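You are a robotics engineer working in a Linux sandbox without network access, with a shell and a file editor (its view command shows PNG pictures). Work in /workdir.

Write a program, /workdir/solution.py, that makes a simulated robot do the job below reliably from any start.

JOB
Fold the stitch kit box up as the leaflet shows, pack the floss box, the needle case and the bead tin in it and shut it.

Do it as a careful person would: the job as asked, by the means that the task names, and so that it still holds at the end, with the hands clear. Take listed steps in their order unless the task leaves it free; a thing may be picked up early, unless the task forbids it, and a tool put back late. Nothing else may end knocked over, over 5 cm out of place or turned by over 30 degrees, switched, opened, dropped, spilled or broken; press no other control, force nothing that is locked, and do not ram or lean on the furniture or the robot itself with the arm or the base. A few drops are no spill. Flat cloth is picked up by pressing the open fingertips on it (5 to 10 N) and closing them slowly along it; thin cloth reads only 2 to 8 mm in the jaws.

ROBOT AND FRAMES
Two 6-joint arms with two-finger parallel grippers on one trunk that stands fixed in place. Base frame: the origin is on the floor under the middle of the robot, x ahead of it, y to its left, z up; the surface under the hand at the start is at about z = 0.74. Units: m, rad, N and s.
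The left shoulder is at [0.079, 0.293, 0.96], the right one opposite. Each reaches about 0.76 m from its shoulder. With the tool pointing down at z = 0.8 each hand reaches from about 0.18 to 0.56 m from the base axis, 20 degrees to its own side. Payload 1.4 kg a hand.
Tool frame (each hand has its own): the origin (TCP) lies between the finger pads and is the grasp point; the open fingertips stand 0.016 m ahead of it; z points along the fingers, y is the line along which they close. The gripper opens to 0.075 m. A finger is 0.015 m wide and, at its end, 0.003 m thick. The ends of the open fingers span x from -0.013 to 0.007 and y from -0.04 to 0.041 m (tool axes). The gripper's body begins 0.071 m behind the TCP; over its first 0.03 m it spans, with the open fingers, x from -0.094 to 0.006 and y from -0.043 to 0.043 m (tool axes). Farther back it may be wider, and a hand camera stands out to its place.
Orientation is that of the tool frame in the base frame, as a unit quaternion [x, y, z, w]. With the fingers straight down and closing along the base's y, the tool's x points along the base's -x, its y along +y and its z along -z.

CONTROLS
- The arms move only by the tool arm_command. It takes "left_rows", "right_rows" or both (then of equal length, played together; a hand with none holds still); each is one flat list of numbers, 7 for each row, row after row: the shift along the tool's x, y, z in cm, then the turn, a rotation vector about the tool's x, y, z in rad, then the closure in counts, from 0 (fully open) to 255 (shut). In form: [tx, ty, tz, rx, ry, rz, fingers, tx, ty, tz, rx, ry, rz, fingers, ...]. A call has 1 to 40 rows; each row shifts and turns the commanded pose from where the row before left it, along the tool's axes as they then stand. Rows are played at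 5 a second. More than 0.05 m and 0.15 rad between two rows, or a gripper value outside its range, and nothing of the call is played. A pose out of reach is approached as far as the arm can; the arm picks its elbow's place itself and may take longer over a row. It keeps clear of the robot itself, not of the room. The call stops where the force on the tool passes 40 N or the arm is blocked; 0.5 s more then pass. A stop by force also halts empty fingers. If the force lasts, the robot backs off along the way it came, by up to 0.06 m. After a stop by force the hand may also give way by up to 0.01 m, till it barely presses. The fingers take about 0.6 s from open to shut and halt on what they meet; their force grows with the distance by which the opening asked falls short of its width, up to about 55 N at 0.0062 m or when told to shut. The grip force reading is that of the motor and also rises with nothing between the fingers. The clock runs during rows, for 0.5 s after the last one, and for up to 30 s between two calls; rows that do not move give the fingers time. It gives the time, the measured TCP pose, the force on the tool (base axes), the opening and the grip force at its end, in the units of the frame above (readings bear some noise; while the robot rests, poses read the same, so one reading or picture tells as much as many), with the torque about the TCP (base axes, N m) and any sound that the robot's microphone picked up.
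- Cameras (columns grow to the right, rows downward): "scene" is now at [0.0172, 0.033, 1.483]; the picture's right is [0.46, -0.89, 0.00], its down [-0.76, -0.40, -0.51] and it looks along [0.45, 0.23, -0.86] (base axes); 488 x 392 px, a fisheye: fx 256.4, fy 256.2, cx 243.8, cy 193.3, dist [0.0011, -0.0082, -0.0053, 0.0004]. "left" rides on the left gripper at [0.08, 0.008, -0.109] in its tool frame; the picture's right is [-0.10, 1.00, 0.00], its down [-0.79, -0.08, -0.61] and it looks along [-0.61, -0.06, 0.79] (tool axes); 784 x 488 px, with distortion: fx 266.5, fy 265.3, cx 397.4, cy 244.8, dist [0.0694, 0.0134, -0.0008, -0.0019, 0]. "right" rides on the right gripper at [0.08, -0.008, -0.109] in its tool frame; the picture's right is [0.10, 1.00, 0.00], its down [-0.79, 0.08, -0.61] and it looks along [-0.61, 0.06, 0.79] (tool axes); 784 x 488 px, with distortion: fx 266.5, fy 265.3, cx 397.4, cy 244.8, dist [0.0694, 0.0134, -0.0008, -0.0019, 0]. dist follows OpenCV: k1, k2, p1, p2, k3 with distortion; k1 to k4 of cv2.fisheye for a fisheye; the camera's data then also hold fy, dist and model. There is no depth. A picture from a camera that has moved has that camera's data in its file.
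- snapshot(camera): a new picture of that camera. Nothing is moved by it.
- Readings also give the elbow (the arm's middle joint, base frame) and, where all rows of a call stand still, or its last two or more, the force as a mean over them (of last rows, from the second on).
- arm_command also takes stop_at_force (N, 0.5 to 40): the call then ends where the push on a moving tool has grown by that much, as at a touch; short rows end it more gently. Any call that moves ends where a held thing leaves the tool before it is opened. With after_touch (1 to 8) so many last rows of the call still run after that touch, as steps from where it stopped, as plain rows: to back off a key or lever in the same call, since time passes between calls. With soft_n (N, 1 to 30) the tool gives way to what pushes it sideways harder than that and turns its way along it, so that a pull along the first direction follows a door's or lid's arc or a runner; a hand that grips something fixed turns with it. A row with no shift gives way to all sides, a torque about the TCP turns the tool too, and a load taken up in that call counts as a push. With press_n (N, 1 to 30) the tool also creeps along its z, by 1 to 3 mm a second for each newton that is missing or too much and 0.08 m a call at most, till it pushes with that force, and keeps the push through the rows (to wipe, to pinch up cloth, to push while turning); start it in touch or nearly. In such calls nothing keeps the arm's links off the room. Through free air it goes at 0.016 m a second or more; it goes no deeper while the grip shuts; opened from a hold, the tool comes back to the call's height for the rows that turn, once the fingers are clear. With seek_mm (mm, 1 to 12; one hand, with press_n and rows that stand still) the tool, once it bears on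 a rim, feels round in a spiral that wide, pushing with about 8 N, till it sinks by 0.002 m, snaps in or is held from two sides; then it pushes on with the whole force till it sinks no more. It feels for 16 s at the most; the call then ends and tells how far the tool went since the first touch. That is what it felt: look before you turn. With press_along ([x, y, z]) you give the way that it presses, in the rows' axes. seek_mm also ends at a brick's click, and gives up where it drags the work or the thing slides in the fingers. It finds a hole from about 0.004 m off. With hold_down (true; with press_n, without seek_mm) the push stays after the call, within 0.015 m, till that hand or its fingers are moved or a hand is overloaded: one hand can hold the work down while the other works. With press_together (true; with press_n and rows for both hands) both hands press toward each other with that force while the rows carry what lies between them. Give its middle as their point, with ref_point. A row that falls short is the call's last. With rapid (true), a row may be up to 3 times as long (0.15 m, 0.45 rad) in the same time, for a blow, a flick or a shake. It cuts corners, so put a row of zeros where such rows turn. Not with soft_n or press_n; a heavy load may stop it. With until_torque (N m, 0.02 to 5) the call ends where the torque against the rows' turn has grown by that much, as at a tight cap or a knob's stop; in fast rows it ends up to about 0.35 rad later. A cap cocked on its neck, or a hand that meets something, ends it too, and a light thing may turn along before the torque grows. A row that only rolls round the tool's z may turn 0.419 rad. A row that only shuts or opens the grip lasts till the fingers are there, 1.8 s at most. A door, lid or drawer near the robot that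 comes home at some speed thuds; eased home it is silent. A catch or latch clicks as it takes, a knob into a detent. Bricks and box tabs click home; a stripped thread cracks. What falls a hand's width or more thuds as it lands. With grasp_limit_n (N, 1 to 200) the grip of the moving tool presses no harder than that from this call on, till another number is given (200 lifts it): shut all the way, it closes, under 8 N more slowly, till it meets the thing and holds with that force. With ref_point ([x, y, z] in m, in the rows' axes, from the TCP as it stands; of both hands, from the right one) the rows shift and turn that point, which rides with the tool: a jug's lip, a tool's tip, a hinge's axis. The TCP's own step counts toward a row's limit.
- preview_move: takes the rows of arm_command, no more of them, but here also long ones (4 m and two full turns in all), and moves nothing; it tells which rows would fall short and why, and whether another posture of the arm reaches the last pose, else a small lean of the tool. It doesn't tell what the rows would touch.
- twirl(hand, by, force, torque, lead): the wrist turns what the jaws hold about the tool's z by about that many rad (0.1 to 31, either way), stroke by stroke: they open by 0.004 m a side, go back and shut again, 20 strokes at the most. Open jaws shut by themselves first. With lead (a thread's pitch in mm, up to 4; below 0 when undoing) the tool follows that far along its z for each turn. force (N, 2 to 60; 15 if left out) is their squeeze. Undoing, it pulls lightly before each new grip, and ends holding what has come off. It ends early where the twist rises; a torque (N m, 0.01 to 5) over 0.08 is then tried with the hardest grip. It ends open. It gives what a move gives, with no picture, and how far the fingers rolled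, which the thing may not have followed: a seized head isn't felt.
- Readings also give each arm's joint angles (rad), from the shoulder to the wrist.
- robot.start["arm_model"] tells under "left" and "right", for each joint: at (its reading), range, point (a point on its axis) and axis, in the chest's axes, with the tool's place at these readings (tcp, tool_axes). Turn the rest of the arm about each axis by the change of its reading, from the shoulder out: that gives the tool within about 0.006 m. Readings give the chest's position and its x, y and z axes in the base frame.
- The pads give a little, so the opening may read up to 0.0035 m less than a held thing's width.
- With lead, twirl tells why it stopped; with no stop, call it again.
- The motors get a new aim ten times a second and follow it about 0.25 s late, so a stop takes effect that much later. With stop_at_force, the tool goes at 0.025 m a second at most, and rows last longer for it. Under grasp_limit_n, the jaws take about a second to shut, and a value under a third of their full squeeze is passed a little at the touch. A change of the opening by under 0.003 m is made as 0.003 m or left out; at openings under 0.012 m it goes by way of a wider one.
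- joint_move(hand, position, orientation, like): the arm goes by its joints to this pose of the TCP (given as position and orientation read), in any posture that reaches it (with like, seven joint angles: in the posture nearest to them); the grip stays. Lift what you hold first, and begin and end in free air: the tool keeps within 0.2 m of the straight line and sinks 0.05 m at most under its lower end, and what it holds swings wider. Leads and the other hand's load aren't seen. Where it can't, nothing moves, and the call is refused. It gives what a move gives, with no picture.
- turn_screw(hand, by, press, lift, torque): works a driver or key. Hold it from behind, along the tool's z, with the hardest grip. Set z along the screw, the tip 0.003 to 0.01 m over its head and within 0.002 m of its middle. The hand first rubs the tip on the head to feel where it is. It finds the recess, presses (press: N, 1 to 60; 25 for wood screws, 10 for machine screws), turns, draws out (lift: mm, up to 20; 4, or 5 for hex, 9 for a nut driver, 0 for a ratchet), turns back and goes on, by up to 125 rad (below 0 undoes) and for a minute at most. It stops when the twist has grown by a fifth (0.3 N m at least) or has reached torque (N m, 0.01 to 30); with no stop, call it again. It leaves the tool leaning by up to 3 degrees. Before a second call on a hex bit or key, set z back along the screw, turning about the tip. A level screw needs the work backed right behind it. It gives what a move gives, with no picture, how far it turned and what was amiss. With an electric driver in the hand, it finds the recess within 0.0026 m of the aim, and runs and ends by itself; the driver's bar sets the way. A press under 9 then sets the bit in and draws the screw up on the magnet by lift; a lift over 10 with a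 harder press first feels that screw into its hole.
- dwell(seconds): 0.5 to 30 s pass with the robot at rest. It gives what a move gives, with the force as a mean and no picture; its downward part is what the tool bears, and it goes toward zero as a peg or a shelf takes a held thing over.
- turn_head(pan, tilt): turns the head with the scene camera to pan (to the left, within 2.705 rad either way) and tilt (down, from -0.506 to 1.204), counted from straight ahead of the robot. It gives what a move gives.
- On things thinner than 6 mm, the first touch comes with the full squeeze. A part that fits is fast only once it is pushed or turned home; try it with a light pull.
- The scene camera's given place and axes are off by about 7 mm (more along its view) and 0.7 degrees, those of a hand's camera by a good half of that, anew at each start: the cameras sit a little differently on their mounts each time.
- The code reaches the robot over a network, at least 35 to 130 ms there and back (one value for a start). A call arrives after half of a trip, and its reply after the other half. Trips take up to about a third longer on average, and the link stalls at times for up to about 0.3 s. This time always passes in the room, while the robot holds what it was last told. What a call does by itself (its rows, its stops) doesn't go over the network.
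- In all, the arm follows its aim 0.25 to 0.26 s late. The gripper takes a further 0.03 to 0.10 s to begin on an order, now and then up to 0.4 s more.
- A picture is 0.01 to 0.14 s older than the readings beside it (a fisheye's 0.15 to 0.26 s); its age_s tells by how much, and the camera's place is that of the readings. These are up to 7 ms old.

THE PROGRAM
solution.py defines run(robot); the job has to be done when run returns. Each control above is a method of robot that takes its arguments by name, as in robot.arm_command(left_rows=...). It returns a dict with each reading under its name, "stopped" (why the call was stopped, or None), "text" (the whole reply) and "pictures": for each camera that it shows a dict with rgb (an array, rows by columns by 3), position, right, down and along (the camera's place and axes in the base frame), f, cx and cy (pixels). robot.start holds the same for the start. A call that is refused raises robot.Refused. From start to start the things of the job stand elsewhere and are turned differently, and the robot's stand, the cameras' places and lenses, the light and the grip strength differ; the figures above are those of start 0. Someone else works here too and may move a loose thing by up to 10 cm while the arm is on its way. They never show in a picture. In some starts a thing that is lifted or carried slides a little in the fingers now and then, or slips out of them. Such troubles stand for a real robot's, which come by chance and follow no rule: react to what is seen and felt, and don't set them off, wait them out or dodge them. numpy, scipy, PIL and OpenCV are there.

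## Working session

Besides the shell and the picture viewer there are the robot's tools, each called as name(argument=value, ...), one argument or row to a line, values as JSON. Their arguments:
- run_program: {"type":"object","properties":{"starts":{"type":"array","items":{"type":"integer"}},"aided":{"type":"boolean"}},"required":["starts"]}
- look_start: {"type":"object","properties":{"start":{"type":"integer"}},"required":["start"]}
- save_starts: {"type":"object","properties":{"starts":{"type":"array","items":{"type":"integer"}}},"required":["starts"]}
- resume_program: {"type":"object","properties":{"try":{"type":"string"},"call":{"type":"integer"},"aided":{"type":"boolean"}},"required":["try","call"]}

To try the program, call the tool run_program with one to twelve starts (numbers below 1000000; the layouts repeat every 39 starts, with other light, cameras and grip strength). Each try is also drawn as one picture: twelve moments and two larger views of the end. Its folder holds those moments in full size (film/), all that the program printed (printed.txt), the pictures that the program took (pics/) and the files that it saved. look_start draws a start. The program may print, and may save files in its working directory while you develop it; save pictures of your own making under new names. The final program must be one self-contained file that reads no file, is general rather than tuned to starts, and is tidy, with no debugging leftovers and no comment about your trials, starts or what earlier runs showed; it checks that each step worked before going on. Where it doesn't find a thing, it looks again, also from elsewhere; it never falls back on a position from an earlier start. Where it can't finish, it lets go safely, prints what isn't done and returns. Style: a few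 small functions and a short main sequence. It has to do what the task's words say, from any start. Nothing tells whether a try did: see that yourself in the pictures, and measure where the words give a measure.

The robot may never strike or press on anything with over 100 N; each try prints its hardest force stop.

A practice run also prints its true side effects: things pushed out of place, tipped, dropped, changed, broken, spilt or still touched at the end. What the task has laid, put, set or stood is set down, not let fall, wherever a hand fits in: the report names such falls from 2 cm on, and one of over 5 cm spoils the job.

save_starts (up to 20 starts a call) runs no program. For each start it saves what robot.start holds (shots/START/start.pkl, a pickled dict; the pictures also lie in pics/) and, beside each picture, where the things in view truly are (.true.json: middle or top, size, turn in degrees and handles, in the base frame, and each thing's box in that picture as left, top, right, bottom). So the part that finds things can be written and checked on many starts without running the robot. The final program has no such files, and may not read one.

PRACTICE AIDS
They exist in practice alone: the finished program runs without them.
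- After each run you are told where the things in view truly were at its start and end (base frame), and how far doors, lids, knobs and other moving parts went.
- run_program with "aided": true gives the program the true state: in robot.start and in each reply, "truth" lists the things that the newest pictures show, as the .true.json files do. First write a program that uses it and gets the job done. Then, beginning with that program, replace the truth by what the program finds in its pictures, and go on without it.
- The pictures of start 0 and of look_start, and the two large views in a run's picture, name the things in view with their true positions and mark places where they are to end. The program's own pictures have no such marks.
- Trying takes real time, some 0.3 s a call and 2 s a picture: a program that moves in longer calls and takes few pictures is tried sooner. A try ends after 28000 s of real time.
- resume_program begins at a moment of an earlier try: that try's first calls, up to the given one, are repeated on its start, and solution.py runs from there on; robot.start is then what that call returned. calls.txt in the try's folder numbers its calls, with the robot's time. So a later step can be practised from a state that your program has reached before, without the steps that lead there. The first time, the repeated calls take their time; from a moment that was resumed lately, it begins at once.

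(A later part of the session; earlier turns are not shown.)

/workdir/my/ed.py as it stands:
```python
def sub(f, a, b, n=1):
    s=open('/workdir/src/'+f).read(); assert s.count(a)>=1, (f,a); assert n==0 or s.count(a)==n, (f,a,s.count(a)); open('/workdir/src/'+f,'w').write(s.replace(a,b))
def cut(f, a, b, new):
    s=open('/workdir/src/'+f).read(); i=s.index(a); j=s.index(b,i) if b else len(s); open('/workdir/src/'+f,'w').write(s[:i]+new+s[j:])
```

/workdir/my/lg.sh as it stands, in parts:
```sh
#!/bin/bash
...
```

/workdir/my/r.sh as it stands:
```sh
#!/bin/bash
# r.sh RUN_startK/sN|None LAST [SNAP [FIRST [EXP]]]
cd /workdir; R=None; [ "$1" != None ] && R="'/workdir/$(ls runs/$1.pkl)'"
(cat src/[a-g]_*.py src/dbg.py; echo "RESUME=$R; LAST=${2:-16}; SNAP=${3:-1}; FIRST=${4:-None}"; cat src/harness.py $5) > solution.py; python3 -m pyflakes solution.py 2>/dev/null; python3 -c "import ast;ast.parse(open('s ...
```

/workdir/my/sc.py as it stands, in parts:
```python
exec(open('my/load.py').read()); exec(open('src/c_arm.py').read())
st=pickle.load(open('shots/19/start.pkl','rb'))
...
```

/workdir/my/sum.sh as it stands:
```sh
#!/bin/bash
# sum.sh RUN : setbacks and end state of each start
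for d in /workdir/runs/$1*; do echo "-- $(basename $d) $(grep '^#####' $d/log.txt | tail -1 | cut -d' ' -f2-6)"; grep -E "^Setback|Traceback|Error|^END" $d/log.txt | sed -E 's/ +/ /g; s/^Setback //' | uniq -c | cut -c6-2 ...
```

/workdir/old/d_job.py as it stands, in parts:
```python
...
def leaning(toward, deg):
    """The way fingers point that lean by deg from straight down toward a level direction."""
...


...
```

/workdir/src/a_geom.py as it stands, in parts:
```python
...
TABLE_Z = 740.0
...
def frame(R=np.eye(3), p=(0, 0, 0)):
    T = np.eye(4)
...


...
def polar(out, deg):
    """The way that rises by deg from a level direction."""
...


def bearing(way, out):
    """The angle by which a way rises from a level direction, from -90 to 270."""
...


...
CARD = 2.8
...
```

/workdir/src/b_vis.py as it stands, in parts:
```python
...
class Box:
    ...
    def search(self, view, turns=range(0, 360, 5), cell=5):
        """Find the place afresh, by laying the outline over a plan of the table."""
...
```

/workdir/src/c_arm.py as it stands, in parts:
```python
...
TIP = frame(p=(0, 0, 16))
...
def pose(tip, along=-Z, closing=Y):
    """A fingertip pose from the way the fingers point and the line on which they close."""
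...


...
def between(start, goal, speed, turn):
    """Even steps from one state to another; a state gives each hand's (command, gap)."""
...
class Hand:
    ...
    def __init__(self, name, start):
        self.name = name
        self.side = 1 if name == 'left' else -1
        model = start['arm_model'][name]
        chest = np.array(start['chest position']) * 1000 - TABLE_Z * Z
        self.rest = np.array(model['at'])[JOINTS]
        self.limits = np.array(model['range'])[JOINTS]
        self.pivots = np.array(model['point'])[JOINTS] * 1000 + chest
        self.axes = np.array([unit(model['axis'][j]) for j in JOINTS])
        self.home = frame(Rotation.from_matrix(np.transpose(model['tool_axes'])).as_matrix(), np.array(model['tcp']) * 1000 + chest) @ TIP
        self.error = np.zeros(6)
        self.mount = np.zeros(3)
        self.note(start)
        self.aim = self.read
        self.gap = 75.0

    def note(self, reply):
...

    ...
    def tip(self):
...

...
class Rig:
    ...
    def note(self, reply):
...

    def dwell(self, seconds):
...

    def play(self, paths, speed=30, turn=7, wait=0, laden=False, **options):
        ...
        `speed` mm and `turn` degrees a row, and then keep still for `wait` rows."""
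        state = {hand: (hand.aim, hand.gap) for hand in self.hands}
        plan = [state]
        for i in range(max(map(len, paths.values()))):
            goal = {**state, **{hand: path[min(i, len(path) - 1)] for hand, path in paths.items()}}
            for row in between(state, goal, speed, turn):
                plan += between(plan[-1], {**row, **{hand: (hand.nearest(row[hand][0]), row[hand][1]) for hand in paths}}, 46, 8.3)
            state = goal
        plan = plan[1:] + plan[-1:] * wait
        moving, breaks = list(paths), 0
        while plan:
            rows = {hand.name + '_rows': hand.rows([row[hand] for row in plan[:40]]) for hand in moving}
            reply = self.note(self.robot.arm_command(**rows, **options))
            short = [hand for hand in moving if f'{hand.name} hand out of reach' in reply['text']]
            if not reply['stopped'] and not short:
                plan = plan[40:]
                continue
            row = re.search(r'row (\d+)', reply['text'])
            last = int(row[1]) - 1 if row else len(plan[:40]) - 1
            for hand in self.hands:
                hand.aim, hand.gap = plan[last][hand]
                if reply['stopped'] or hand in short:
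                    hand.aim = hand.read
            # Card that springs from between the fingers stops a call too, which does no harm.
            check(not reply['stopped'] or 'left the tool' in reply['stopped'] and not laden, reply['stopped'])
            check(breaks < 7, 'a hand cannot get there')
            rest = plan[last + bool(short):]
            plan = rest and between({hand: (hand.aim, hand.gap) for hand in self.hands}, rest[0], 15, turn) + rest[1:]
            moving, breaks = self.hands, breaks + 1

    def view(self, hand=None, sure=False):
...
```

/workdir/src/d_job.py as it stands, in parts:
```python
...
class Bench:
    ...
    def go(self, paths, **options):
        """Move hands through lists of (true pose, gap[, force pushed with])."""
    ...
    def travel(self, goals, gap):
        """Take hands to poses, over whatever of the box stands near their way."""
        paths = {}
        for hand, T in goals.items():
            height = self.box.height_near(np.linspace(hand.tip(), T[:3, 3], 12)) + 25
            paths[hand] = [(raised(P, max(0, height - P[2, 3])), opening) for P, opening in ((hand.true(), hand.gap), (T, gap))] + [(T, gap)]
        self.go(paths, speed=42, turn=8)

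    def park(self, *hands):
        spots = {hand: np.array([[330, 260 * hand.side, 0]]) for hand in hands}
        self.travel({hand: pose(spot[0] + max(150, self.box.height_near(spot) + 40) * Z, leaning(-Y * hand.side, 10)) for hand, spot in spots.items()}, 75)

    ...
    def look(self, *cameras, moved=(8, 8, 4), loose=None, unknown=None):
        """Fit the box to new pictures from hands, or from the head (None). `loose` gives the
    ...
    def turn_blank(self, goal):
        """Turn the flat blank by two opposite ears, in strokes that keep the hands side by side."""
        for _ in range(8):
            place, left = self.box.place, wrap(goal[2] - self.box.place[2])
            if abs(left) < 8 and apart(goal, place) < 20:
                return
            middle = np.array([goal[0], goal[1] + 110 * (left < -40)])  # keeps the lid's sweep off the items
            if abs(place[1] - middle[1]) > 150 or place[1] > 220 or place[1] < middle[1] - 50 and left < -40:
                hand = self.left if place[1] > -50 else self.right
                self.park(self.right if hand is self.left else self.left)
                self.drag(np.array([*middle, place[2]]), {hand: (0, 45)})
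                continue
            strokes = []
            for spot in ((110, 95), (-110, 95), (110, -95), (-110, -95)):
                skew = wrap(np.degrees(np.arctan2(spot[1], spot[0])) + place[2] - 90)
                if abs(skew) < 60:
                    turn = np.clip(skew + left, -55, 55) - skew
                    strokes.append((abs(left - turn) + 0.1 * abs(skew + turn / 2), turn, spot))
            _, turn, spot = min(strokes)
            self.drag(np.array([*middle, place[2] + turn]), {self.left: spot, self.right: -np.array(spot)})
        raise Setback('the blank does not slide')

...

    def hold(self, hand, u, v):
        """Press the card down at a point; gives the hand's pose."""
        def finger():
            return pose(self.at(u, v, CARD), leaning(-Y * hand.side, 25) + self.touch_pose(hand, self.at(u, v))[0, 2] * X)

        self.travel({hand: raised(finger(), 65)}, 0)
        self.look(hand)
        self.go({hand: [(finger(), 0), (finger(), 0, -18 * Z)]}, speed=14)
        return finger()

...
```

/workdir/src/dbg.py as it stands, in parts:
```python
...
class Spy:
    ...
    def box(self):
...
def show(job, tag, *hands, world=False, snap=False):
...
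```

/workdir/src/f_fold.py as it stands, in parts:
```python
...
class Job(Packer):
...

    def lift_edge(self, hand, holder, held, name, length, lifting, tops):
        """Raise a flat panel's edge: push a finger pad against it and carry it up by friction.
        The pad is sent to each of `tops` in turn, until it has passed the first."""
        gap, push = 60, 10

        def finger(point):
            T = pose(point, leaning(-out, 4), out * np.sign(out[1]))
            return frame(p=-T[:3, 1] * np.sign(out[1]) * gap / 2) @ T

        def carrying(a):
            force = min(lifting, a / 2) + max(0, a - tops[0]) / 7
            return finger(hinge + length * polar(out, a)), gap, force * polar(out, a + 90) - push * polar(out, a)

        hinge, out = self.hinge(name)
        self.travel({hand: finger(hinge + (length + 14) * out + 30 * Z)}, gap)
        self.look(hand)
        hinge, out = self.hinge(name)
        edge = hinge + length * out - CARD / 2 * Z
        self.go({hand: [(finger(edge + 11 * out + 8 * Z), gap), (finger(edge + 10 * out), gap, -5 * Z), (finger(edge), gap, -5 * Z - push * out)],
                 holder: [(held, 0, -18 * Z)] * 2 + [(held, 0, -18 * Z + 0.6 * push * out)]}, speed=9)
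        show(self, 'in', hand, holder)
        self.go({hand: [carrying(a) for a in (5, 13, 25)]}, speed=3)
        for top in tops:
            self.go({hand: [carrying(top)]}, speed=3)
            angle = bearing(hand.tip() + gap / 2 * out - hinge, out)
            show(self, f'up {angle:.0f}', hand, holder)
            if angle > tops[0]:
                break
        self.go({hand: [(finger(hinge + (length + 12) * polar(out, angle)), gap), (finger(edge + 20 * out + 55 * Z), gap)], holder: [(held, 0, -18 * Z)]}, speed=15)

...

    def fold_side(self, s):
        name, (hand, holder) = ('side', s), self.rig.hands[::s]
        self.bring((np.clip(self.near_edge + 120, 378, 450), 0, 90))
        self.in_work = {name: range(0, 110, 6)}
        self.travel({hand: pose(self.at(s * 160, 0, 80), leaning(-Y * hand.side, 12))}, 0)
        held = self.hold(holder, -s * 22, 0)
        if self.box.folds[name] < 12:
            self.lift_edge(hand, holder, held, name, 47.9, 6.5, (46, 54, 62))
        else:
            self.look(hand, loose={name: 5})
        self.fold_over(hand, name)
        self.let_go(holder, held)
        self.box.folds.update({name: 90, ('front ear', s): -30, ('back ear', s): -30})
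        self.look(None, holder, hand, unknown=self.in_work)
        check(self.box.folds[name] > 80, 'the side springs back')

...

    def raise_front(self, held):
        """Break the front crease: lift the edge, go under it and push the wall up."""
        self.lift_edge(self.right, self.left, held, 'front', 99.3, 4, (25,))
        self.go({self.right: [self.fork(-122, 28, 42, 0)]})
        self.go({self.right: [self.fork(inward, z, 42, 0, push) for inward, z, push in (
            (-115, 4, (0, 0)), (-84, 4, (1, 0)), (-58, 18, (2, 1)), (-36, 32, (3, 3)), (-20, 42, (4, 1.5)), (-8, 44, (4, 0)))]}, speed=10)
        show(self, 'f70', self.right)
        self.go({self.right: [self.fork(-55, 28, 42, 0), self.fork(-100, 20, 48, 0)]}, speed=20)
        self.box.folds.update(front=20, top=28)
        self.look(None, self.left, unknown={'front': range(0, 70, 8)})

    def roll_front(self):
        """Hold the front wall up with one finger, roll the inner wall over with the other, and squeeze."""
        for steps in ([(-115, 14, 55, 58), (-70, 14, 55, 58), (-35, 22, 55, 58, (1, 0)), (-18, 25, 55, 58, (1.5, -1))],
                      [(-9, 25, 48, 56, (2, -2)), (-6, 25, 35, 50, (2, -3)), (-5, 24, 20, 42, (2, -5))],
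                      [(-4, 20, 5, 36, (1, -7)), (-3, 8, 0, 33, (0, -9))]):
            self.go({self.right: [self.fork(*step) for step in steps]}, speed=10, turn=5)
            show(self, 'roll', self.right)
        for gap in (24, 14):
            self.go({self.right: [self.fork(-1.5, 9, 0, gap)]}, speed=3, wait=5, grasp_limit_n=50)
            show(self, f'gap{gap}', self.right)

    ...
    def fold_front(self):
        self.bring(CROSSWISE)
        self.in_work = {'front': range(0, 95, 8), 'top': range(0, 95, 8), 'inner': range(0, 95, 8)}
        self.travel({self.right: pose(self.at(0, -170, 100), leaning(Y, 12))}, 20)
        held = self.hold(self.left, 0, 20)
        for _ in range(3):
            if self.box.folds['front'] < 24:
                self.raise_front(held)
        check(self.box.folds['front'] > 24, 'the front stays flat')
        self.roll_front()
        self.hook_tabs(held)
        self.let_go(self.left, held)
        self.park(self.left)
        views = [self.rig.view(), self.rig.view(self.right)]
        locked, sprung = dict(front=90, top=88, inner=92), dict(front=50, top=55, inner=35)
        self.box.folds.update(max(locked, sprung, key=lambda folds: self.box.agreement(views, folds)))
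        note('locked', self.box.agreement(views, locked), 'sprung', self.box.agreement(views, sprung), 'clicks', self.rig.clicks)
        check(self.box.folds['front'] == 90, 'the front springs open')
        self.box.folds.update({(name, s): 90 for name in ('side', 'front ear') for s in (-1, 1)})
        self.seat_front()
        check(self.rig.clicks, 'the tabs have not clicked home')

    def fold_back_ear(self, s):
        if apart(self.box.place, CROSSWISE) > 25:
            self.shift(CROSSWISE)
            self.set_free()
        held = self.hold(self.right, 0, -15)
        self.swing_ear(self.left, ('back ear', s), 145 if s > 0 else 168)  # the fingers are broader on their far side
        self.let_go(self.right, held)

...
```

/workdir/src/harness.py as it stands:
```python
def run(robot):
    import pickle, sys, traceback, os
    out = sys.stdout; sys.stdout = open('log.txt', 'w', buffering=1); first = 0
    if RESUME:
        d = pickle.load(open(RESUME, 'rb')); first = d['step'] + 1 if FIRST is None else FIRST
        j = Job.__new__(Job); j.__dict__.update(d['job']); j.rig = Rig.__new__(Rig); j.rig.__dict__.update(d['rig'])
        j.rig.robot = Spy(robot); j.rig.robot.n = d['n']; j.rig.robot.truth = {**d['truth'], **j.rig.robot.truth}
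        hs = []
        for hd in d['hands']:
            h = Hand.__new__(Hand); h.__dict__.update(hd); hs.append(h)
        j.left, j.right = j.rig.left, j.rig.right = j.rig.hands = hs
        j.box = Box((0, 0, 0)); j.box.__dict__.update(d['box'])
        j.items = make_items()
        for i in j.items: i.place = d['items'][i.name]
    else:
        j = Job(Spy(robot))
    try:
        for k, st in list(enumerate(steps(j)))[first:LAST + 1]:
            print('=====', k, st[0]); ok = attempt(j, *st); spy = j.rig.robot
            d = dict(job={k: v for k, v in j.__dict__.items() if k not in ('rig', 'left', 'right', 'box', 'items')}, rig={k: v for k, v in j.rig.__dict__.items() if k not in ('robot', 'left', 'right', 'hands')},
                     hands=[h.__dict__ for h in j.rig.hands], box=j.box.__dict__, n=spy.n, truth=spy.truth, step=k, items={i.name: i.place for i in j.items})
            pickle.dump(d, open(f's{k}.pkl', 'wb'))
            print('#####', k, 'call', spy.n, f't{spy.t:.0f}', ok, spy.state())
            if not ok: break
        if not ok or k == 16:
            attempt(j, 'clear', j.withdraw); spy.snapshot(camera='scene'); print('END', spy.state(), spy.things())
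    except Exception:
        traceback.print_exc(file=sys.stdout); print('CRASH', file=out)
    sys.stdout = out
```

```bash
cd /workdir; for d in runs/059* runs/060*; do echo $d; awk '/^=====/{k=$2} k==6' $d/log.txt | grep -E " (in|up [0-9]+|f70) |look.* FW[0-9]+ l|roll" | head -6 | sed -E 's/ +/ /g; s/box\[[^]]*\] -?[0-9]+ t[0-9]+//; s/ (LS|RS|LFE|RFE|LBE|RBE)-?[0-9]+\??//g; s/ l\[[^]]*\]( F\[[^]]*\])?//' | cut -c1-110; done
```

```text
runs/059_start0
190 in t359 r[ 3.2 -132.2 2.9] F[ 1 11 -5] w61 |  FW1.3
192 up 51 t365 r[ 4.2 -83.1 58.4] F[ 0 4 -1] w60 |  FW8.8 WT71.9 IW13.0
195 f70 t374 r[ 4. -65.7 60. ] F[ 3 4 -3] |  FW79.5 WT56.7 IW4.4
198 look n383 [393.3 69. -0.2] FW45 m0.01 |  FW37.3 WT37.4 IW2.5
199 roll t380 r[ 1.5 -69.6 46. ] F[ 1 2 -1] w58 |  FW85.8 WT46.6 IW2.8
200 roll t384 r[ 2.5 -48.2 32.3] F[ 3 3 -5] w41 |  FW90.0 WT96.0 IW12.7
runs/059_start10
201 in t391 r[ -2.2 -135.7 2.3] F[ 6 13 -5] w61 | 
203 up 49 t397 r[ -1.4 -86.4 54.6] F[ 1 4 -2] w60 |  FW7.7 WT73.3 IW12.2
206 f70 t406 r[ -3.4 -74.2 52.6] F[ 1 4 -2] |  FW52.0 WT86.0 IW8.4
209 look n369 [386.8 64.6 2.9] FW26 m0.01 |  FW22.6 WT42.9 IW1.4
210 roll t412 r[ -4. -72.9 43.3] F[ 5 3 -2] w58 |  FW66.9 WT68.6 IW4.6
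211 roll t414 r[ -4.6 -51.7 37.2] F[ 4 4 -7] w42 |  FW90.9 WT83.9 IW11.4
runs/059_start23
139 in t265 r[ -0.7 -135.7 1.1] F[ 7 14 -6] w60 | 
141 up 38 t271 r[ -0.3 -107.4 53. ] F[ 1 7 -4] w60 |  WT52.1 IW14.8
144 f70 t280 r[ -0.5 -73. 58.8] F[ 6 5 -4] |  FW90.5 WT30.7 IW1.5
147 look n418 [405.2 66.5 -2.2] FW43 m0.00 |  FW43.1 WT25.2 IW1.4
148 roll t287 r[ -0.1 -82.2 44.1] F[ 0 7 -3] w58 |  FW90.6 WT40.6 IW3.1
149 roll t290 r[ 4.3 -52. 32.3] F[ 5 6 -7] w43 |  FW90.5 WT97.8 IW11.7
runs/059_start28
runs/059_start29
192 in t350 r[ 0.4 -135.5 2.6] F[ 5 11 -4] w60 | 
194 up 44 t356 r[ 2. -92.8 51.8] F[ 1 5 -1] w60 |  FW7.9 WT64.0 IW11.4
197 f70 t365 r[ -0.4 -70.2 56.9] F[-2 2 -2] |  FW68.3 WT72.1 IW6.1
200 look n402 [393.3 64.6 0.9] FW37 m0.00 |  FW31.2 WT38.1 IW1.4
201 roll t371 r[ -0.8 -71.7 43.2] F[0 3 0] w58 |  FW83.4 WT50.4 IW2.4
202 roll t374 r[ -0.9 -51.4 30.6] F[ 2 3 -4] w42 |  FW90.1 WT95.9 IW11.9
runs/059_start5
156 in t310 r[ 4.7 -133.4 5.4] F[ 0 10 -3] w60 | 
158 up 53 t316 r[ 4.7 -87.5 64.7] F[ 2 5 -1] w60 |  FW7.8 WT68.5 IW13.0
161 f70 t326 r[ 4.7 -74.1 62.7] F[ 1 4 -2] |  FW59.9 WT62.5 IW7.4
164 look n324 [412.3 70.3 4.2] FW27 m0.00 |  FW26.9 WT33.1 IW1.4
165 roll t332 r[ 8.9 -76.8 58.2] F[0 1 1] w58 |  FW56.8 WT62.0 IW7.6
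166 roll t335 r[ 7.7 -49.7 46.7] F[ 4 3 -6] w42 |  FW90.0 WT71.4 IW10.0
runs/060_start13
152 in t282 r[ -3.5 -137. 1.2] F[ 2 12 -5] w61 |  FW1.2
154 up 50 t288 r[ -2.2 -85.1 53.4] F[10 9 -2] w60 |  FW5.2 WT81.1 IW11.8
157 f70 t297 r[ -3.3 -72.1 52. ] F[-1 3 -2] |  FW64.1 WT83.7 IW6.7
160 look n366 [398.6 57.4 2.6] FW34 m0.00 |  FW28.9 WT43.0 IW1.4
161 roll t303 r[ -3.2 -75.8 40.6] F[ 3 4 -1] w58 |  FW75.8 WT60.4 IW2.9
162 roll t306 r[ -3.1 -53. 28.5] F[ 2 2 -4] w41 |  FW90.2 WT97.0 IW11.4
runs/060_start2
runs/060_start21
147 in t283 r[ -3.2 -136.2 3.1] F[ 4 11 -4] w61 | 
149 up 45 t289 r[ -2.8 -100.4 58.6] F[ 1 5 -5] w61 |  WT61.4 IW14.6
152 f70 t298 r[ -2.5 -70.5 59.9] F[-3 2 -1] |  FW90.0 WT34.6 IW1.4
155 look n444 [400.5 66. 2.5] FW44 m0.00 |  FW42.9 WT28.8 IW1.4
156 roll t305 r[ -3.3 -79.8 44.6] F[-4 4 1] w58 |  FW90.6 WT41.8 IW2.3
157 roll t308 r[ -0.5 -52.5 33.8] F[-1 1 -4] w42 |  FW90.5 WT97.0 IW12.4
runs/060_start26
runs/060_start27
202 in t391 r[ -3.8 -137.9 3.4] F[ 3 13 -5] w60 | 
204 up 56 t397 r[ -2.4 -81.9 59.1] F[ 1 4 -2] w60 |  FW5.8 WT84.3 IW12.1
207 f70 t407 r[ -2. -74.8 53.3] F[ 1 4 -1] |  FW41.1 WT96.2 IW8.9
210 look n332 [397.5 59.3 -0.5] FW25 m0.00 |  FW17.0 WT49.1 IW1.8
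211 roll t414 r[ -2.8 -81. 41.5] F[-2 3 2] w58 |  FW34.9 WT49.2
212 roll t417 r[ -6.6 -82.6 15.4] F[ 2 7 -2] w42 |  FW38.0 WT48.6
runs/060_start28
145 in t280 r[ -3.2 -133.8 2.2] F[-5 9 -5] w61 | 
147 up 53 t286 r[ -1.5 -79.8 56.6] F[ 1 5 -1] w60 |  FW8.2 WT80.4 IW11.7
150 f70 t295 r[ -2.4 -67. 50.3] F[ 1 3 -1] |  FW35.0 WT104.4 IW8.1
153 look n378 [396. 63.5 2.3] FW21 m0.01 |  FW14.1 WT52.8 IW1.3
156 in t305 r[ -1.6 -90.7 3.4] F[ 7 7 -3] w61 |  FW14.0 WT60.4 IW1.8
158 up 49 t311 r[ -0.9 -68.9 42.1] F[0 2 3] w60 |  FW61.5 WT52.8 IW1.4
runs/060_start35
162 in t316 r[ -0.7 -134.5 2.4] F[ 4 13 -5] w61 | 
164 up 54 t322 r[ -0.3 -83.6 61.6] F[ 0 3 -3] w60 |  WT78.3 IW12.9
167 f70 t331 r[ -2.2 -65.5 54.7] F[-3 -1 1] |  FW2.0 WT54.7
170 look n504 [398.8 55.8 0.9] FW6 m0.00 |  FW1.3 WT40.4 IW-1.5
173 in t340 r[ 2.8 -88.7 8.6] F[ 0 1 -2] w60 |  FW4.7 WT66.9 IW2.7
175 up 51 t346 r[ 3.3 -76.5 48.4] F[-1 2 4] w60 |  FW38.8 WT61.1 IW1.4
```

```bash
cd /workdir; cp -r src my/src_060; cat > /tmp/e.py <<'E'
exec(open('/workdir/my/ed.py').read())
sub('c_arm.py',"""        self.aim = self.read
        self.gap""","""        self.aim = self.read
        self.adrift = False  # whether the command is known only roughly
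        self.gap""")
cut('c_arm.py',"            short = [hand for hand in moving if","            # Card that springs","""            short = dict(re.findall(r'(left|right) hand out of reach.*?short by ([\\d.]+) m', reply['text']))
            if not reply['stopped'] and not short:
                state, plan = plan[:40][-1], plan[40:]
                continue
            row = re.search(r'row (\\d+)', reply['text'])
            last = int(row[1]) - 1 if row else len(plan[:40]) - 1
            for hand in self.hands:
                hand.aim, hand.gap = plan[last][hand]
                if reply['stopped']:
                    hand.aim, hand.adrift = hand.read, False
                elif hand.name in short:
                    back = ([state] + plan)[last][hand][0][:3, 3] - hand.aim[:3, 3]
                    hand.aim = frame(p=back * 1000 * float(short[hand.name]) / (np.linalg.norm(back) + 0.1)) @ hand.aim
                    hand.adrift = True
""")
sub('c_arm.py',"""        plan = plan[1:] + plan[-1:] * wait
""","""        state, plan = plan[0], plan[1:] + plan[-1:] * wait
""")
sub('c_arm.py',"""            rest = plan[last + bool(short):]
            plan = rest and between({hand: (hand.aim, hand.gap) for hand in self.hands}, rest[0], 15, turn) + rest[1:]
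            moving, breaks = self.hands, breaks + 1
""","""            state, rest = {hand: (hand.aim, hand.gap) for hand in self.hands}, plan[last + bool(short):]
            plan = rest and between(state, rest[0], 15, turn) + rest[1:]
            moving, breaks = self.hands, breaks + 1

    def realign(self, hand):
        \"\"\"In free air, make the command exact again after a move has fallen short.\"\"\"
        T = hand.aim @ np.linalg.inv(TIP)
        self.note(self.robot.joint_move(hand=hand.name, position=((T[:3, 3] + TABLE_Z * Z) / 1000).tolist(),
                                        orientation=Rotation.from_matrix(T[:3, :3]).as_quat().tolist(), like=np.insert(hand.joints, 2, 0).tolist()))
        hand.adrift = False
""")
sub('d_job.py',"""        self.go(paths, speed=42, turn=8)
""","""        self.go(paths, speed=42, turn=8)
        for hand in goals:
            if hand.adrift:
                self.rig.realign(hand)
""")
sub('d_job.py',"if abs(place[1] - middle[1]) > 150 or place[1] > 220 or","if abs(place[1] - middle[1]) > 150 or place[1] > 220 or place[0] < 362 or")
sub('d_job.py',"def hold(self, hand, u, v):","def hold(self, hand, u, v, lean=33):")
sub('d_job.py',"leaning(-Y * hand.side, 25) + self.touch_pose","leaning(-Y * hand.side, lean) + self.touch_pose")
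sub('f_fold.py',"self.hold(self.right, 0, -15)","self.hold(self.right, 0, -15, 25)")
cut('f_fold.py',"    def lift_edge","    def fold_side",'''    def lift_edge(self, hand, holder, held, name, length, overhang=0):
        """Raise a flat panel: push a finger pad against its edge and carry that up by friction."""
        gap = 60

        def finger(point):
            T = pose(point, leaning(-out, 4), out * np.sign(out[1]))
            return frame(p=-T[:3, 1] * np.sign(out[1]) * gap / 2) @ T

        def carrying(a, inward, up):
            return finger(hinge + length * polar(out, a)), gap, up * Z - inward * out

        hinge, out = self.hinge(name)
        self.travel({hand: finger(hinge + (length + overhang + 14) * out + 30 * Z)}, gap)
        self.look(hand)
        hinge, out = self.hinge(name)
        edge = hinge + length * out - CARD / 2 * Z
        self.go({hand: [(finger(edge + reach * out + 8 * Z), gap) for reach in (overhang + 11, 11)]
                 + [(finger(edge + 10 * out), gap, -5 * Z), carrying(-2, 10, -5)],
                 holder: [(held, 0, -18 * Z)] * 3 + [(held, 0, -18 * Z + 6 * out)]}, speed=9)
        show(self, 'in', hand, holder)
        self.go({hand: [carrying(5, 10, 2.5), carrying(13, 10, 5), carrying(25, 9, 5)]}, speed=3)
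        for up in (4, 5.5, 7, 8.5):
            self.go({hand: [carrying(44, 7, up)]}, speed=3)
            angle = bearing(hand.tip() + gap / 2 * out - hinge, out)
            show(self, f'up {angle:.0f}', hand, holder)
            if angle > 44:
                break
        self.go({hand: [(finger(hinge + (length + 12) * polar(out, angle)), gap), (finger(edge + (overhang + 20) * out + 55 * Z), gap)],
                 holder: [(held, 0, -18 * Z)]}, speed=15)

    def fold_over(self, hand, name, angle, overhang=0):
        """Go under a raised wall with the shut fingers and push it over, harder while they lag."""
        hinge, out = self.hinge(name)

        def finger(point):
            return pose(point, leaning(-out, 42), out * np.sign(out[1]))

        self.go({hand: [(finger(hinge + (70 + overhang) * out + 25 * Z), 0)]})
        self.go({hand: [(finger(hinge + (65 + overhang) * out + 2 * Z), 0), (finger(hinge + 37 * out + 5 * Z), 0, -2 * out)]}, speed=8)
        show(self, 'under', hand)
        reached, force = 0, 2
        for _ in range(18):
            aim = min(reached + 28, angle + 10)
            self.go({hand: [(finger(hinge + 34 * polar(out, aim)), 0, force * polar(out, (reached + aim) / 2 + 90))]}, speed=6)
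            reached = bearing(hand.tip() - hinge, out)
            show(self, f'over {reached:.0f} {force:.0f}', hand)
            force = np.clip(force + (aim - reached) / 7, 0, 22)
            if reached > angle:
                break
        self.rig.dwell(angle / 25)
        self.go({hand: [(finger(hinge + 35 * polar(out, 0.67 * angle)), 0), (finger(hinge + (45 + overhang) * out + 0.47 * angle * Z), 0)]}, speed=20)

''')
sub('f_fold.py',"self.lift_edge(hand, holder, held, name, 47.9, 6.5, (46, 54, 62))","self.lift_edge(hand, holder, held, name, 47.9)")
sub('f_fold.py',"self.fold_over(hand, name)","self.fold_over(hand, name, 150)")
cut('f_fold.py',"    def raise_front","    def roll_front",'''    def raise_front(self, held):
        """Break the front crease: bend the inner wall up, lift the wall by that bend, and push it upright."""
        folds = self.box.folds
        if folds['front'] < 12:
            folds['front'] = 0
            self.lift_edge(self.right, self.left, held, 'top', 51.3)
            folds.update(top=35, inner=0)
            self.lift_edge(self.right, self.left, held, 'front', 48, 45)
        self.fold_over(self.right, 'front', 76, 45)
        folds.update(front=38, top=45, inner=0)
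        self.look(None, self.left, loose={'top': 8}, unknown={'front': range(0, 70, 8)})

''')
sub('f_fold.py',"self.hold(self.left, 0, 20)","self.hold(self.left, 0, 28)")
E
python3 /tmp/e.py; sed -i 's/h.__dict__.update(hd); hs.append(h)/h.adrift = False; h.__dict__.update(hd); hs.append(h)/' src/harness.py; grep "#####" runs/060_start27/log.txt | cut -c1-60 | head -7;  my/r.sh 060_start27/s2 6 0
```

```text
##### 0 call 9 t8 True box[454. 148.   1.] 4 t0
##### 1 call 44 t95 True box[454. 148.   1.] 4 t0
##### 2 call 81 t164 True box[440.  -5.   1.] 86 t0 LID-1 LS
##### 3 call 157 t298 True box[440.  -4.   1.] 86 t0 LID-1 L
##### 4 call 176 t341 True box[407.  69.   1.] 0 t0 LS85 LFE
##### 5 call 187 t364 True box[416.  69.   2.] 0 t0 LS86 LFE
##### 6 call 273 t555 True box[391.  68.   2.] -1 t0 FW89.4 
```

resume_program(
  try="060_start27",
  call=81,
  aided=true,
)

```text
start 27: the program ran to its end; ended at 647 s after 219 calls; force stops 1, the hardest at 40 N; side effects: none; picture: runs/062_start27/film.png
truly, at the start (base frame, m): stitch kit box middle [0.454, 0.148, 0.741], turned 4.0 degrees; floss box middle [0.59, -0.075, 0.75], turned 110.0 degrees; stitch kit box inside top [0.454, 0.15, 0.743], turned 4.0 degrees; needle case middle [0.372, -0.095, 0.748], turned -96.0 degrees; bead tin middle [0.465, -0.136, 0.749], turned 172.0 degrees; stitch kit box left back ear middle [0.336, 0.235, 0.741], turned to 0.0 degrees (shut 90.0, open 0.0); stitch kit box left side middle [0.343, 0.14, 0.741], turned to -0.0 degrees (shut 90.0, open 0.0); stitch kit box back wall middle [0.446, 0.244, 0.741], turned to -0.0 degrees (shut 90.0, open 0.0); stitch kit box left lid wing middle [0.339, 0.329, 0.741], turned to 0.0 degrees (shut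 90.0, open 0.0); stitch kit box left front ear middle [0.351, 0.043, 0.741], turned to -0.0 degrees (shut 90.0, open 0.0); stitch kit box lid middle [0.439, 0.334, 0.741], turned to -0.0 degrees (shut 90.0, open 0.0); stitch kit box front wall middle [0.461, 0.053, 0.741], turned to -0.0 degrees (shut 90.0, open 0.0); stitch kit box wall top middle [0.463, 0.026, 0.741], turned to -0.0 degrees (shut 90.0, open 0.0); stitch kit box right back ear middle [0.556, 0.252, 0.741], turned to 0.0 degrees (shut 90.0, open 0.0); stitch kit box right side middle [0.564, 0.157, 0.741], turned to 0.0 degrees (shut 90.0, open 0.0); stitch kit box inner wall middle [0.465, -0.001, 0.741], turned to 0.0 degrees (shut 90.0, open 0.0)
truly, at the end (base frame, m): stitch kit box middle [0.402, 0.083, 0.741], turned 4.0 degrees; floss box middle [0.458, -0.46, 0.75], turned -22.0 degrees; stitch kit box inside top [0.402, 0.085, 0.743], turned 4.0 degrees; needle case middle [0.383, -0.37, 0.748], turned 167.0 degrees; bead tin middle [0.512, -0.369, 0.749], turned 143.0 degrees; stitch kit box left lid wing middle [0.288, 0.265, 0.742], turned to -0.0 degrees (shut 90.0, open 0.0); stitch kit box left back ear middle [0.302, 0.171, 0.765], turned to -9.8 degrees (shut 90.0, open 0.0); stitch kit box lid middle [0.389, 0.269, 0.742], turned to -0.2 degrees (shut 90.0, open 0.0); stitch kit box lid flap middle [0.382, 0.355, 0.742], turned to 0.0 degrees (shut 90.0, open 0.0); stitch kit box back wall middle [0.395, 0.179, 0.742], turned to 0.2 degrees (shut 90.0, open 0.0); stitch kit box right back ear middle [0.488, 0.184, 0.765], turned to -11.4 degrees (shut 90.0, open 0.0); stitch kit box right lid wing middle [0.488, 0.279, 0.742], turned to 0.1 degrees (shut 90.0, open 0.0); stitch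 kit box left side middle [0.314, 0.077, 0.766], turned to 86.0 degrees (shut 90.0, open 0.0); stitch kit box right side middle [0.489, 0.09, 0.766], turned to 87.7 degrees (shut 90.0, open 0.0); stitch kit box wall top middle [0.409, -0.018, 0.783], turned to 27.6 degrees (shut 90.0, open 0.0); stitch kit box left front ear middle [0.348, 0.011, 0.768], turned to 89.1 degrees (shut 90.0, open 0.0)
truly, parts that move: stitch kit box left back ear turns from 90 (shut) to 0 (open) degrees: 0 at the start, -24.5 to 0.1 on the way, -9.8 at the end; stitch kit box left side turns from 90 (shut) to 0 (open) degrees: -0 at the start, -0 to 145 on the way, 86 at the end; stitch kit box back wall turns from 90 (shut) to 0 (open) degrees: -0 at the start, -0.2 to 0.4 on the way, 0.2 at the end; stitch kit box left lid wing turns from 90 (shut) to 0 (open) degrees: 0 at the start, 0 to 0 on the way, -0 at the end; stitch kit box left front ear turns from 90 (shut) to 0 (open) degrees: -0 at the start, -24.5 to 157.8 on the way, 89.1 at the end; stitch kit box lid turns from 90 (shut) to 0 (open) degrees: -0 at the start, -1.4 to 0.1 on the way, -0.2 at the end; stitch kit box front wall turns from 90 (shut) to 0 (open) degrees: -0 at the start, -0.1 to 91.1 on the way, 51.9 at the end; stitch kit box wall top turns from 90 (shut) to 0 (open) degrees: -0 at the start, -0 to 69.5 on the way, 27.6 at the end
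```

```bash
cd /workdir; W=200 N=2 my/lg.sh 062 3 3 | head -12;  W=200 N=2 my/lg.sh 062 6 6 | head -70; my/sum.sh 062
```

```text
===== 3 fold up the right side
 84 look n121 [439 -7 87.7] r[-2 3 3 2 0 -2] | box[440 -5 1] 86 LID-1
 87 look n145 [438.9 -5.9 87.2] l[0 3 -2 -1 0 2] | box[440 -5 1] 86 LID-1
 88 in t178 l[97.5 5.1 1.1] F[-11 -4 -5] w61 r[-25.8 6.5 1.7] F[8 -3 -20] | box[440 -5 1] 86 LID-1
 90 up 106 t183 l[40.1 -6.1 57.4] F[-1 -4 -1] w60 r[-25.5 6.5 1.7] F[7 -2 -21] | box[440 -5 1] 86 LID-1 RS6
 93 under t190 l[132.4 3.6 5.4] F[-6 3 -1] | box[440 -5 1] 86 LID-1 RS5
 94 over 15 2 t191 l[130.8 3.4 13.6] F[-6 -1 1] | box[440 -5 1] 86 LID-1 RS14
 95 over 30 4 t193 l[125.6 3.1 24.1] F[-8 -1 2] | box[440 -5 1] 86 LID-1 RS27
 96 over 96 6 t194 l[80.7 4.5 52.8] F[-1 0 1] | box[440 -6 1] 86 LID-1 RS8
 97 over 124 0 t196 l[66.2 1.1 31.8] F[0 0 -1] | box[440 -6 1] 86 LID-1 RS8
 98 over 152 0 t198 l[56.8 3.2 17.5] F[0 -3 -2] | box[440 -6 1] 86 LID-1 RS8
104 look n466 [439.5 -5 86.4] RS8 r[-2 3 3 2 -1 -4] l[-1 1 0 0 1 1] | box[441 -5 1] 86 LID-1 RS8
===== 6 fold the front over the ears
172 look n107 [393.1 65.6 3.6] l[0 2 -1 0 1 1] | box[397 66 2] 3 RFE83
175 look n133 [392.1 65.3 4 ] r[-1 5 -1 1 -3 -4] | box[397 66 1] 3 RFE83
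176 in t352 r[-3.3 -136.5 3 ] F[4 13 -5] w61 l[-4.9 26.6 -0.6] F[-4 -6 -20] | box[397 66 1] 3 RFE83
178 up 62 t358 r[-2.7 -119.4 53.9] F[0 7 -1] w61 l[-5.1 25.8 -0.7] F[-1 -5 -19] | box[397 67 1] 3 FW12.3 WT26.5 IW14.3 RFE83
181 look n62 [392.3 61.3 4.5] r[-1 7 -1 1 -3 -3] | box[397 67 1] 3 WT7.6 RFE83
182 in t367 r[-5.2 -131.9 6.7] F[-9 14 -8] w61 l[-5.1 26.5 -0.5] F[1 -7 -20] | box[397 67 1] 3 WT6.6 IW-1.4 RFE83
184 up 107 t373 r[2.6 -29.7 62.5] F[-4 -2 0] w60 l[-5.3 25.7 -0.4] F[-1 -6 -19] | box[397 68 1] 3 WT7.2 IW-1.4 RFE83
187 under t382 r[-1 -163.3 0.6] F[5 18 -6] | box[397 76 1] 4 WT4.7 IW-3.0 RFE83
188 over -0 2 t383 r[2.8 -162.7 1.1] F[-2 15 0] | box[396 76 1] 3 WT4.7 IW-3.0 RFE83
189 over 18 6 t385 r[1.2 -157.2 22.9] F[2 17 -4] | box[396 80 1] 4 WT17.7 IW7.9 RFE83
190 over 94 7 t386 r[-3.6 -85.6 64.6] F[2 0 0] | box[396 80 1] 4 FW1.1 WT18.8 IW5.9 RFE83
194 look n444 [393 78.3 4.6] WT29 FW-1 l[3 0 3 -1 1 2] | box[396 80 1] 4 FW1.1 WT18.8 IW5.9 RFE83
196 look n79 [392.2 78.2 5 ] r[0 5 0 1 -2 -3] | box[396 80 1] 4 FW1.1 WT18.8 IW5.9 RFE83
197 in t400 r[-2.8 -131.2 4.8] F[-5 6 -3] w61 l[-2.4 23.8 3.6] F[1 -9 -23] | box[396 80 1] 4 WT17.8 IW6.9 RFE83
199 up 93 t406 r[0.5 -88.8 50 ] F[0 1 3] w60 l[-2.4 23.4 3.7] F[1 -9 -24] | box[396 80 1] 4 FW31.5 WT33.0 IW12.7 RFE83
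202 look n40 [391.9 80.8 5.6] r[0 1 1 1 -1 -3] | box[396 79 1] 4 FW12.6 WT21.5 IW8.6 RFE83
203 in t415 r[-3.1 -85.6 4.6] F[-9 6 -6] w61 l[-2.4 24.3 3.3] F[1 -10 -23] | box[396 79 1] 4 FW24.7 WT41.9 IW16.3 RFE83
205 up 83 t422 r[-2 -45 44.8] F[1 4 3] w60 l[-3.4 24.2 3.4] F[2 -9 -23] | box[397 79 1] 4 FW90.5 WT16.1 IW5.5
208 under t430 r[-1.3 -98.4 13.5] F[3 1 -2] | box[397 79 1] 4 FW44.3 WT18.9 IW6.8 RFE83
209 over 37 2 t432 r[-2.4 -95.3 20.8] F[6 1 0] | box[397 79 1] 4 FW50.8 WT18.9 IW6.8 RFE83
210 over 53 1 t433 r[-2.4 -88.3 26.4] F[0 2 2] | box[397 79 1] 4 FW62.9 WT18.9 IW6.8
211 over 75 2 t434 r[-2 -77.2 30.9] F[0 3 0] | box[396 79 1] 4 FW84.6 WT18.9 IW6.8
212 over 83 3 t435 r[-1.9 -73.5 31.9] F[0 4 2] | box[396 79 1] 4 FW90.5 WT18.9 IW6.8
216 look n420 [393.3 77.7 4.6] WT31 FW48 l[3 0 3 0 1 2] | box[396 79 1] 4 FW50.2 WT18.9 IW6.8 RFE83
217 roll t445 r[-2.2 -74.5 46.5] F[7 3 -2] w58 | box[396 79 1] 4 FW90.5 WT26.3 IW9.6 RS83
218 roll t448 r[-2 -58.1 43.1] F[5 5 -8] w42 | box[396 79 1] 4 FW91.1 WT57.7 IW36.4 LFE102 RFE98
 >>219 stopped in row 7 (right hand): the held thing left the tool
 >>220 stopped in row 1 (right hand): the held thing left the tool
221 roll t454 r[-2.3 -62.5 5.6] F[-3 0 -11] w33 | box[396 74 1] 4 FW87.8 WT67.1 IW82.5
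 >>222 stopped in row 14 (right hand): the held thing left the tool
223 gap24 t460 r[-2.2 -65 6.7] F[-3 0 0] w24 | box[396 74 1] 4 FW88.6 WT66.7 IW95.3
224 gap14 t462 r[-2.8 -69.5 6.6] F[-4 -1 1] w14 | box[396 74 1] 4 FW89.5 WT67.6 IW106.5
225 hook t469 r[-0.2 -91.4 12.7] F[3 -11 3] w29 l[-7.6 34.5 0.8] F[0 4 -25] | box[396 74 1] 3 FW90.3 WT63.9 IW115.8
226 hook t473 r[-2.5 -91 7.8] F[2 -8 -15] w29 l[-8.6 34.1 0.7] F[-1 4 -26] | box[397 74 1] 3 FW90.3 WT64.5 IW115.3
227 hook t477 r[-1.8 -87 8.2] F[-2 -3 -6] w28 l[-8.9 32.2 1.1] F[1 -1 -28] | box[397 74 1] 3 FW90.3 WT64.5 IW115.3
 note locked 98976.86 sprung 113819.61 clicks 0
Setback (fold the front over the ears): the front springs open
236 look n376 [395 70.6 4.5] share 0.96 | box[398 71 2] 4 FW51.7? WT37.5 IW68.4
239 look n691 [395.1 70 4.5] FW52 WT72 IW33 l[-5 -6 2 1 0 2] r[3 1 -1 0 -3 -4] | box[398 71 2] 4 FW51.7? WT37.5 IW68.4
242 look n133 [392.8 67.1 4.2] l[-1 -1 -2 1 0 2] | box[398 71 2] 4 FW51.7 WT37.5 IW68.4
244 roll t508 r[-9.3 -75.1 44.6] F[1 0 1] w58 | box[398 71 1] 4 FW52.3 WT37.4 IW68.4
245 roll t511 r[-11.1 -67.1 21.5] F[4 4 -2] w44 | box[398 71 1] 4 FW62.3 WT12.6 IW108.2 LFE94
246 roll t513 r[-10 -63.3 19.9] F[6 7 -14] w42 | box[398 71 1] 4 FW79.2 WT2.4 IW117.3 LFE102
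247 gap24 t517 r[-9.3 -62.9 20.4] F[-3 -2 -4] w42 | box[398 71 1] 4 FW80.5 WT1.8 IW117.5 LFE102
248 gap14 t519 r[-8.5 -64 20.3] F[-4 -2 -4] w42 | box[398 71 1] 4 FW80.1 WT1.8 IW117.8 LFE101
 >>249 stopped in row 30 (right hand): the arm was blocked
Setback (fold the front over the ears): stopped in row 30 (right hand): the arm was blocked
Setback (fold the front over the ears): stopped in row 8 (left hand): the force on the tool passed its limit at 40 N (the readings are from after the stop)
Setback (fold the front over the ears): the front springs open
##### 6 call 296 t640 False box[402 83 1] 4 FW51.9 WT27.6 IW72.4
END box[402 83 1] 4 FW51.9? WT27.6 IW72.4? f[458 -460 10]-22 n[383 -370 8]-13 b[512 -369 9]-37
-- 062_start27 6 call 296 t640 False
 1 (fold up the right side): the side springs back
 1 (fold the front over the ears): the front springs open
 1 (fold the front over the ears): stopped in row 30 (right hand): the arm was blocked; the commanded pose is now the measured one
 1 (fold the front over the ears): stopped in row 8 (left hand): the force on the tool passed its limit at 40 N (the readings are from after the stop); the commanded pose is now the measured one
 1 (fold the front over the ears): the front springs open
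 1 END box[402. 83. 1.] 4 t0 FW51.9? WT27.6 IW72.4? LS86 LFE89 LBE-10 RS88 RFE86? RBE-11 f[ 458 -460 10]-22 n[ 383 -370 8]-13 b[ 512 -369 9]-37
```

```bash
cd /workdir; cat > /tmp/e.py <<'E'
exec(open('/workdir/my/ed.py').read())
sub('f_fold.py',"[carrying(5, 10, 2.5), carrying(13, 10, 5), carrying(25, 9, 5)]","[carrying(5, 10.2, 1.6), carrying(13, 11.2, 4), carrying(25, 11.8, 2)]")
sub('f_fold.py',"""(4, 5.5, 7, 8.5):
            self.go({hand: [carrying(44, 7, up)]}""","""(-2, 0, 2, 4):
            self.go({hand: [carrying(46, 11.5, up)]}""")
cut('f_fold.py',"        if folds['front'] < 12:","        self.fold_over(self.right",'''        if folds['front'] < 12:
            self.lift_edge(self.right, self.left, held, 'top', 51.3)
            folds.update(front=2, top=40, inner=2)
            self.look(None, self.left, unknown={'top': range(0, 70, 8)})
            if folds['top'] < 20:
                return
            self.lift_edge(self.right, self.left, held, 'front', 48, 45)
''')
E
python3 /tmp/e.py; my/r.sh 060_start27/s2 6 0
```

```text
(no output)
```

resume_program(
  try="060_start27",
  call=81,
  aided=true,
)

```text
start 27: the program ran to its end; ended at 436 s after 127 calls; force stops 0; side effects: none; picture: runs/063_start27/film.png
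truly, at the start (base frame, m): stitch kit box middle [0.454, 0.148, 0.741], turned 4.0 degrees; floss box middle [0.59, -0.075, 0.75], turned 110.0 degrees; stitch kit box inside top [0.454, 0.15, 0.743], turned 4.0 degrees; needle case middle [0.372, -0.095, 0.748], turned -96.0 degrees; bead tin middle [0.465, -0.136, 0.749], turned 172.0 degrees; stitch kit box left back ear middle [0.336, 0.235, 0.741], turned to 0.0 degrees (shut 90.0, open 0.0); stitch kit box left side middle [0.343, 0.14, 0.741], turned to -0.0 degrees (shut 90.0, open 0.0); stitch kit box back wall middle [0.446, 0.244, 0.741], turned to -0.0 degrees (shut 90.0, open 0.0); stitch kit box left lid wing middle [0.339, 0.329, 0.741], turned to 0.0 degrees (shut 90.0, open 0.0); stitch kit box left front ear middle [0.351, 0.043, 0.741], turned to -0.0 degrees (shut 90.0, open 0.0); stitch kit box lid middle [0.439, 0.334, 0.741], turned to -0.0 degrees (shut 90.0, open 0.0); stitch kit box front wall middle [0.461, 0.053, 0.741], turned to -0.0 degrees (shut 90.0, open 0.0); stitch kit box wall top middle [0.463, 0.026, 0.741], turned to -0.0 degrees (shut 90.0, open 0.0); stitch kit box right back ear middle [0.556, 0.252, 0.741], turned to 0.0 degrees (shut 90.0, open 0.0); stitch kit box right side middle [0.564, 0.157, 0.741], turned to 0.0 degrees (shut 90.0, open 0.0); stitch kit box inner wall middle [0.465, -0.001, 0.741], turned to 0.0 degrees (shut 90.0, open 0.0)
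truly, at the end (base frame, m): stitch kit box middle [0.393, 0.067, 0.742], turned 3.0 degrees; floss box middle [0.458, -0.46, 0.75], turned -22.0 degrees; stitch kit box inside top [0.393, 0.069, 0.743], turned 3.0 degrees; stitch kit box wall top middle [0.396, -0.002, 0.79], turned to 88.5 degrees (shut 90.0, open 0.0); stitch kit box inner wall middle [0.396, 0.002, 0.766], turned to 90.6 degrees (shut 90.0, open 0.0); stitch kit box front wall middle [0.397, -0.005, 0.766], turned to 89.4 degrees (shut 90.0, open 0.0); stitch kit box left front ear middle [0.339, -0.005, 0.766], turned to 89.6 degrees (shut 90.0, open 0.0); stitch kit box right front ear middle [0.454, 0.002, 0.766], turned to 89.6 degrees (shut 90.0, open 0.0); stitch kit box left side middle [0.306, 0.062, 0.766], turned to 89.1 degrees (shut 90.0, open 0.0); stitch kit box right side middle [0.479, 0.071, 0.766], turned to 89.6 degrees (shut 90.0, open 0.0); stitch kit box left lid wing middle [0.283, 0.25, 0.742], turned to -0.0 degrees (shut 90.0, open 0.0); stitch kit box lid middle [0.383, 0.253, 0.742], turned to 0.1 degrees (shut 90.0, open 0.0); stitch kit box left back ear middle [0.296, 0.157, 0.765], turned to -9.9 degrees (shut 90.0, open 0.0); stitch kit box lid flap middle [0.378, 0.339, 0.742], turned to 0.0 degrees (shut 90.0, open 0.0); stitch kit box back wall middle [0.388, 0.162, 0.742], turned to -0.1 degrees (shut 90.0, open 0.0); stitch kit box right back ear middle [0.48, 0.166, 0.766], turned to -13.5 degrees (shut 90.0, open 0.0)
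truly, parts that move: stitch kit box left back ear turns from 90 (shut) to 0 (open) degrees: 0 at the start, -10.1 to 0 on the way, -9.9 at the end; stitch kit box left side turns from 90 (shut) to 0 (open) degrees: -0 at the start, -0 to 92 on the way, 89.1 at the end; stitch kit box back wall turns from 90 (shut) to 0 (open) degrees: -0 at the start, -0.3 to 0.2 on the way, -0.1 at the end; stitch kit box left lid wing turns from 90 (shut) to 0 (open) degrees: 0 at the start, 0 to 0 on the way, -0 at the end; stitch kit box left front ear turns from 90 (shut) to 0 (open) degrees: -0 at the start, -10.1 to 156.6 on the way, 89.6 at the end; stitch kit box lid turns from 90 (shut) to 0 (open) degrees: -0 at the start, -1.4 to 0.1 on the way, 0.1 at the end; stitch kit box front wall turns from 90 (shut) to 0 (open) degrees: -0 at the start, -0.1 to 90.8 on the way, 89.4 at the end; stitch kit box wall top turns from 90 (shut) to 0 (open) degrees: -0 at the start, -0 to 153.8 on the way, 88.5 at the end
```

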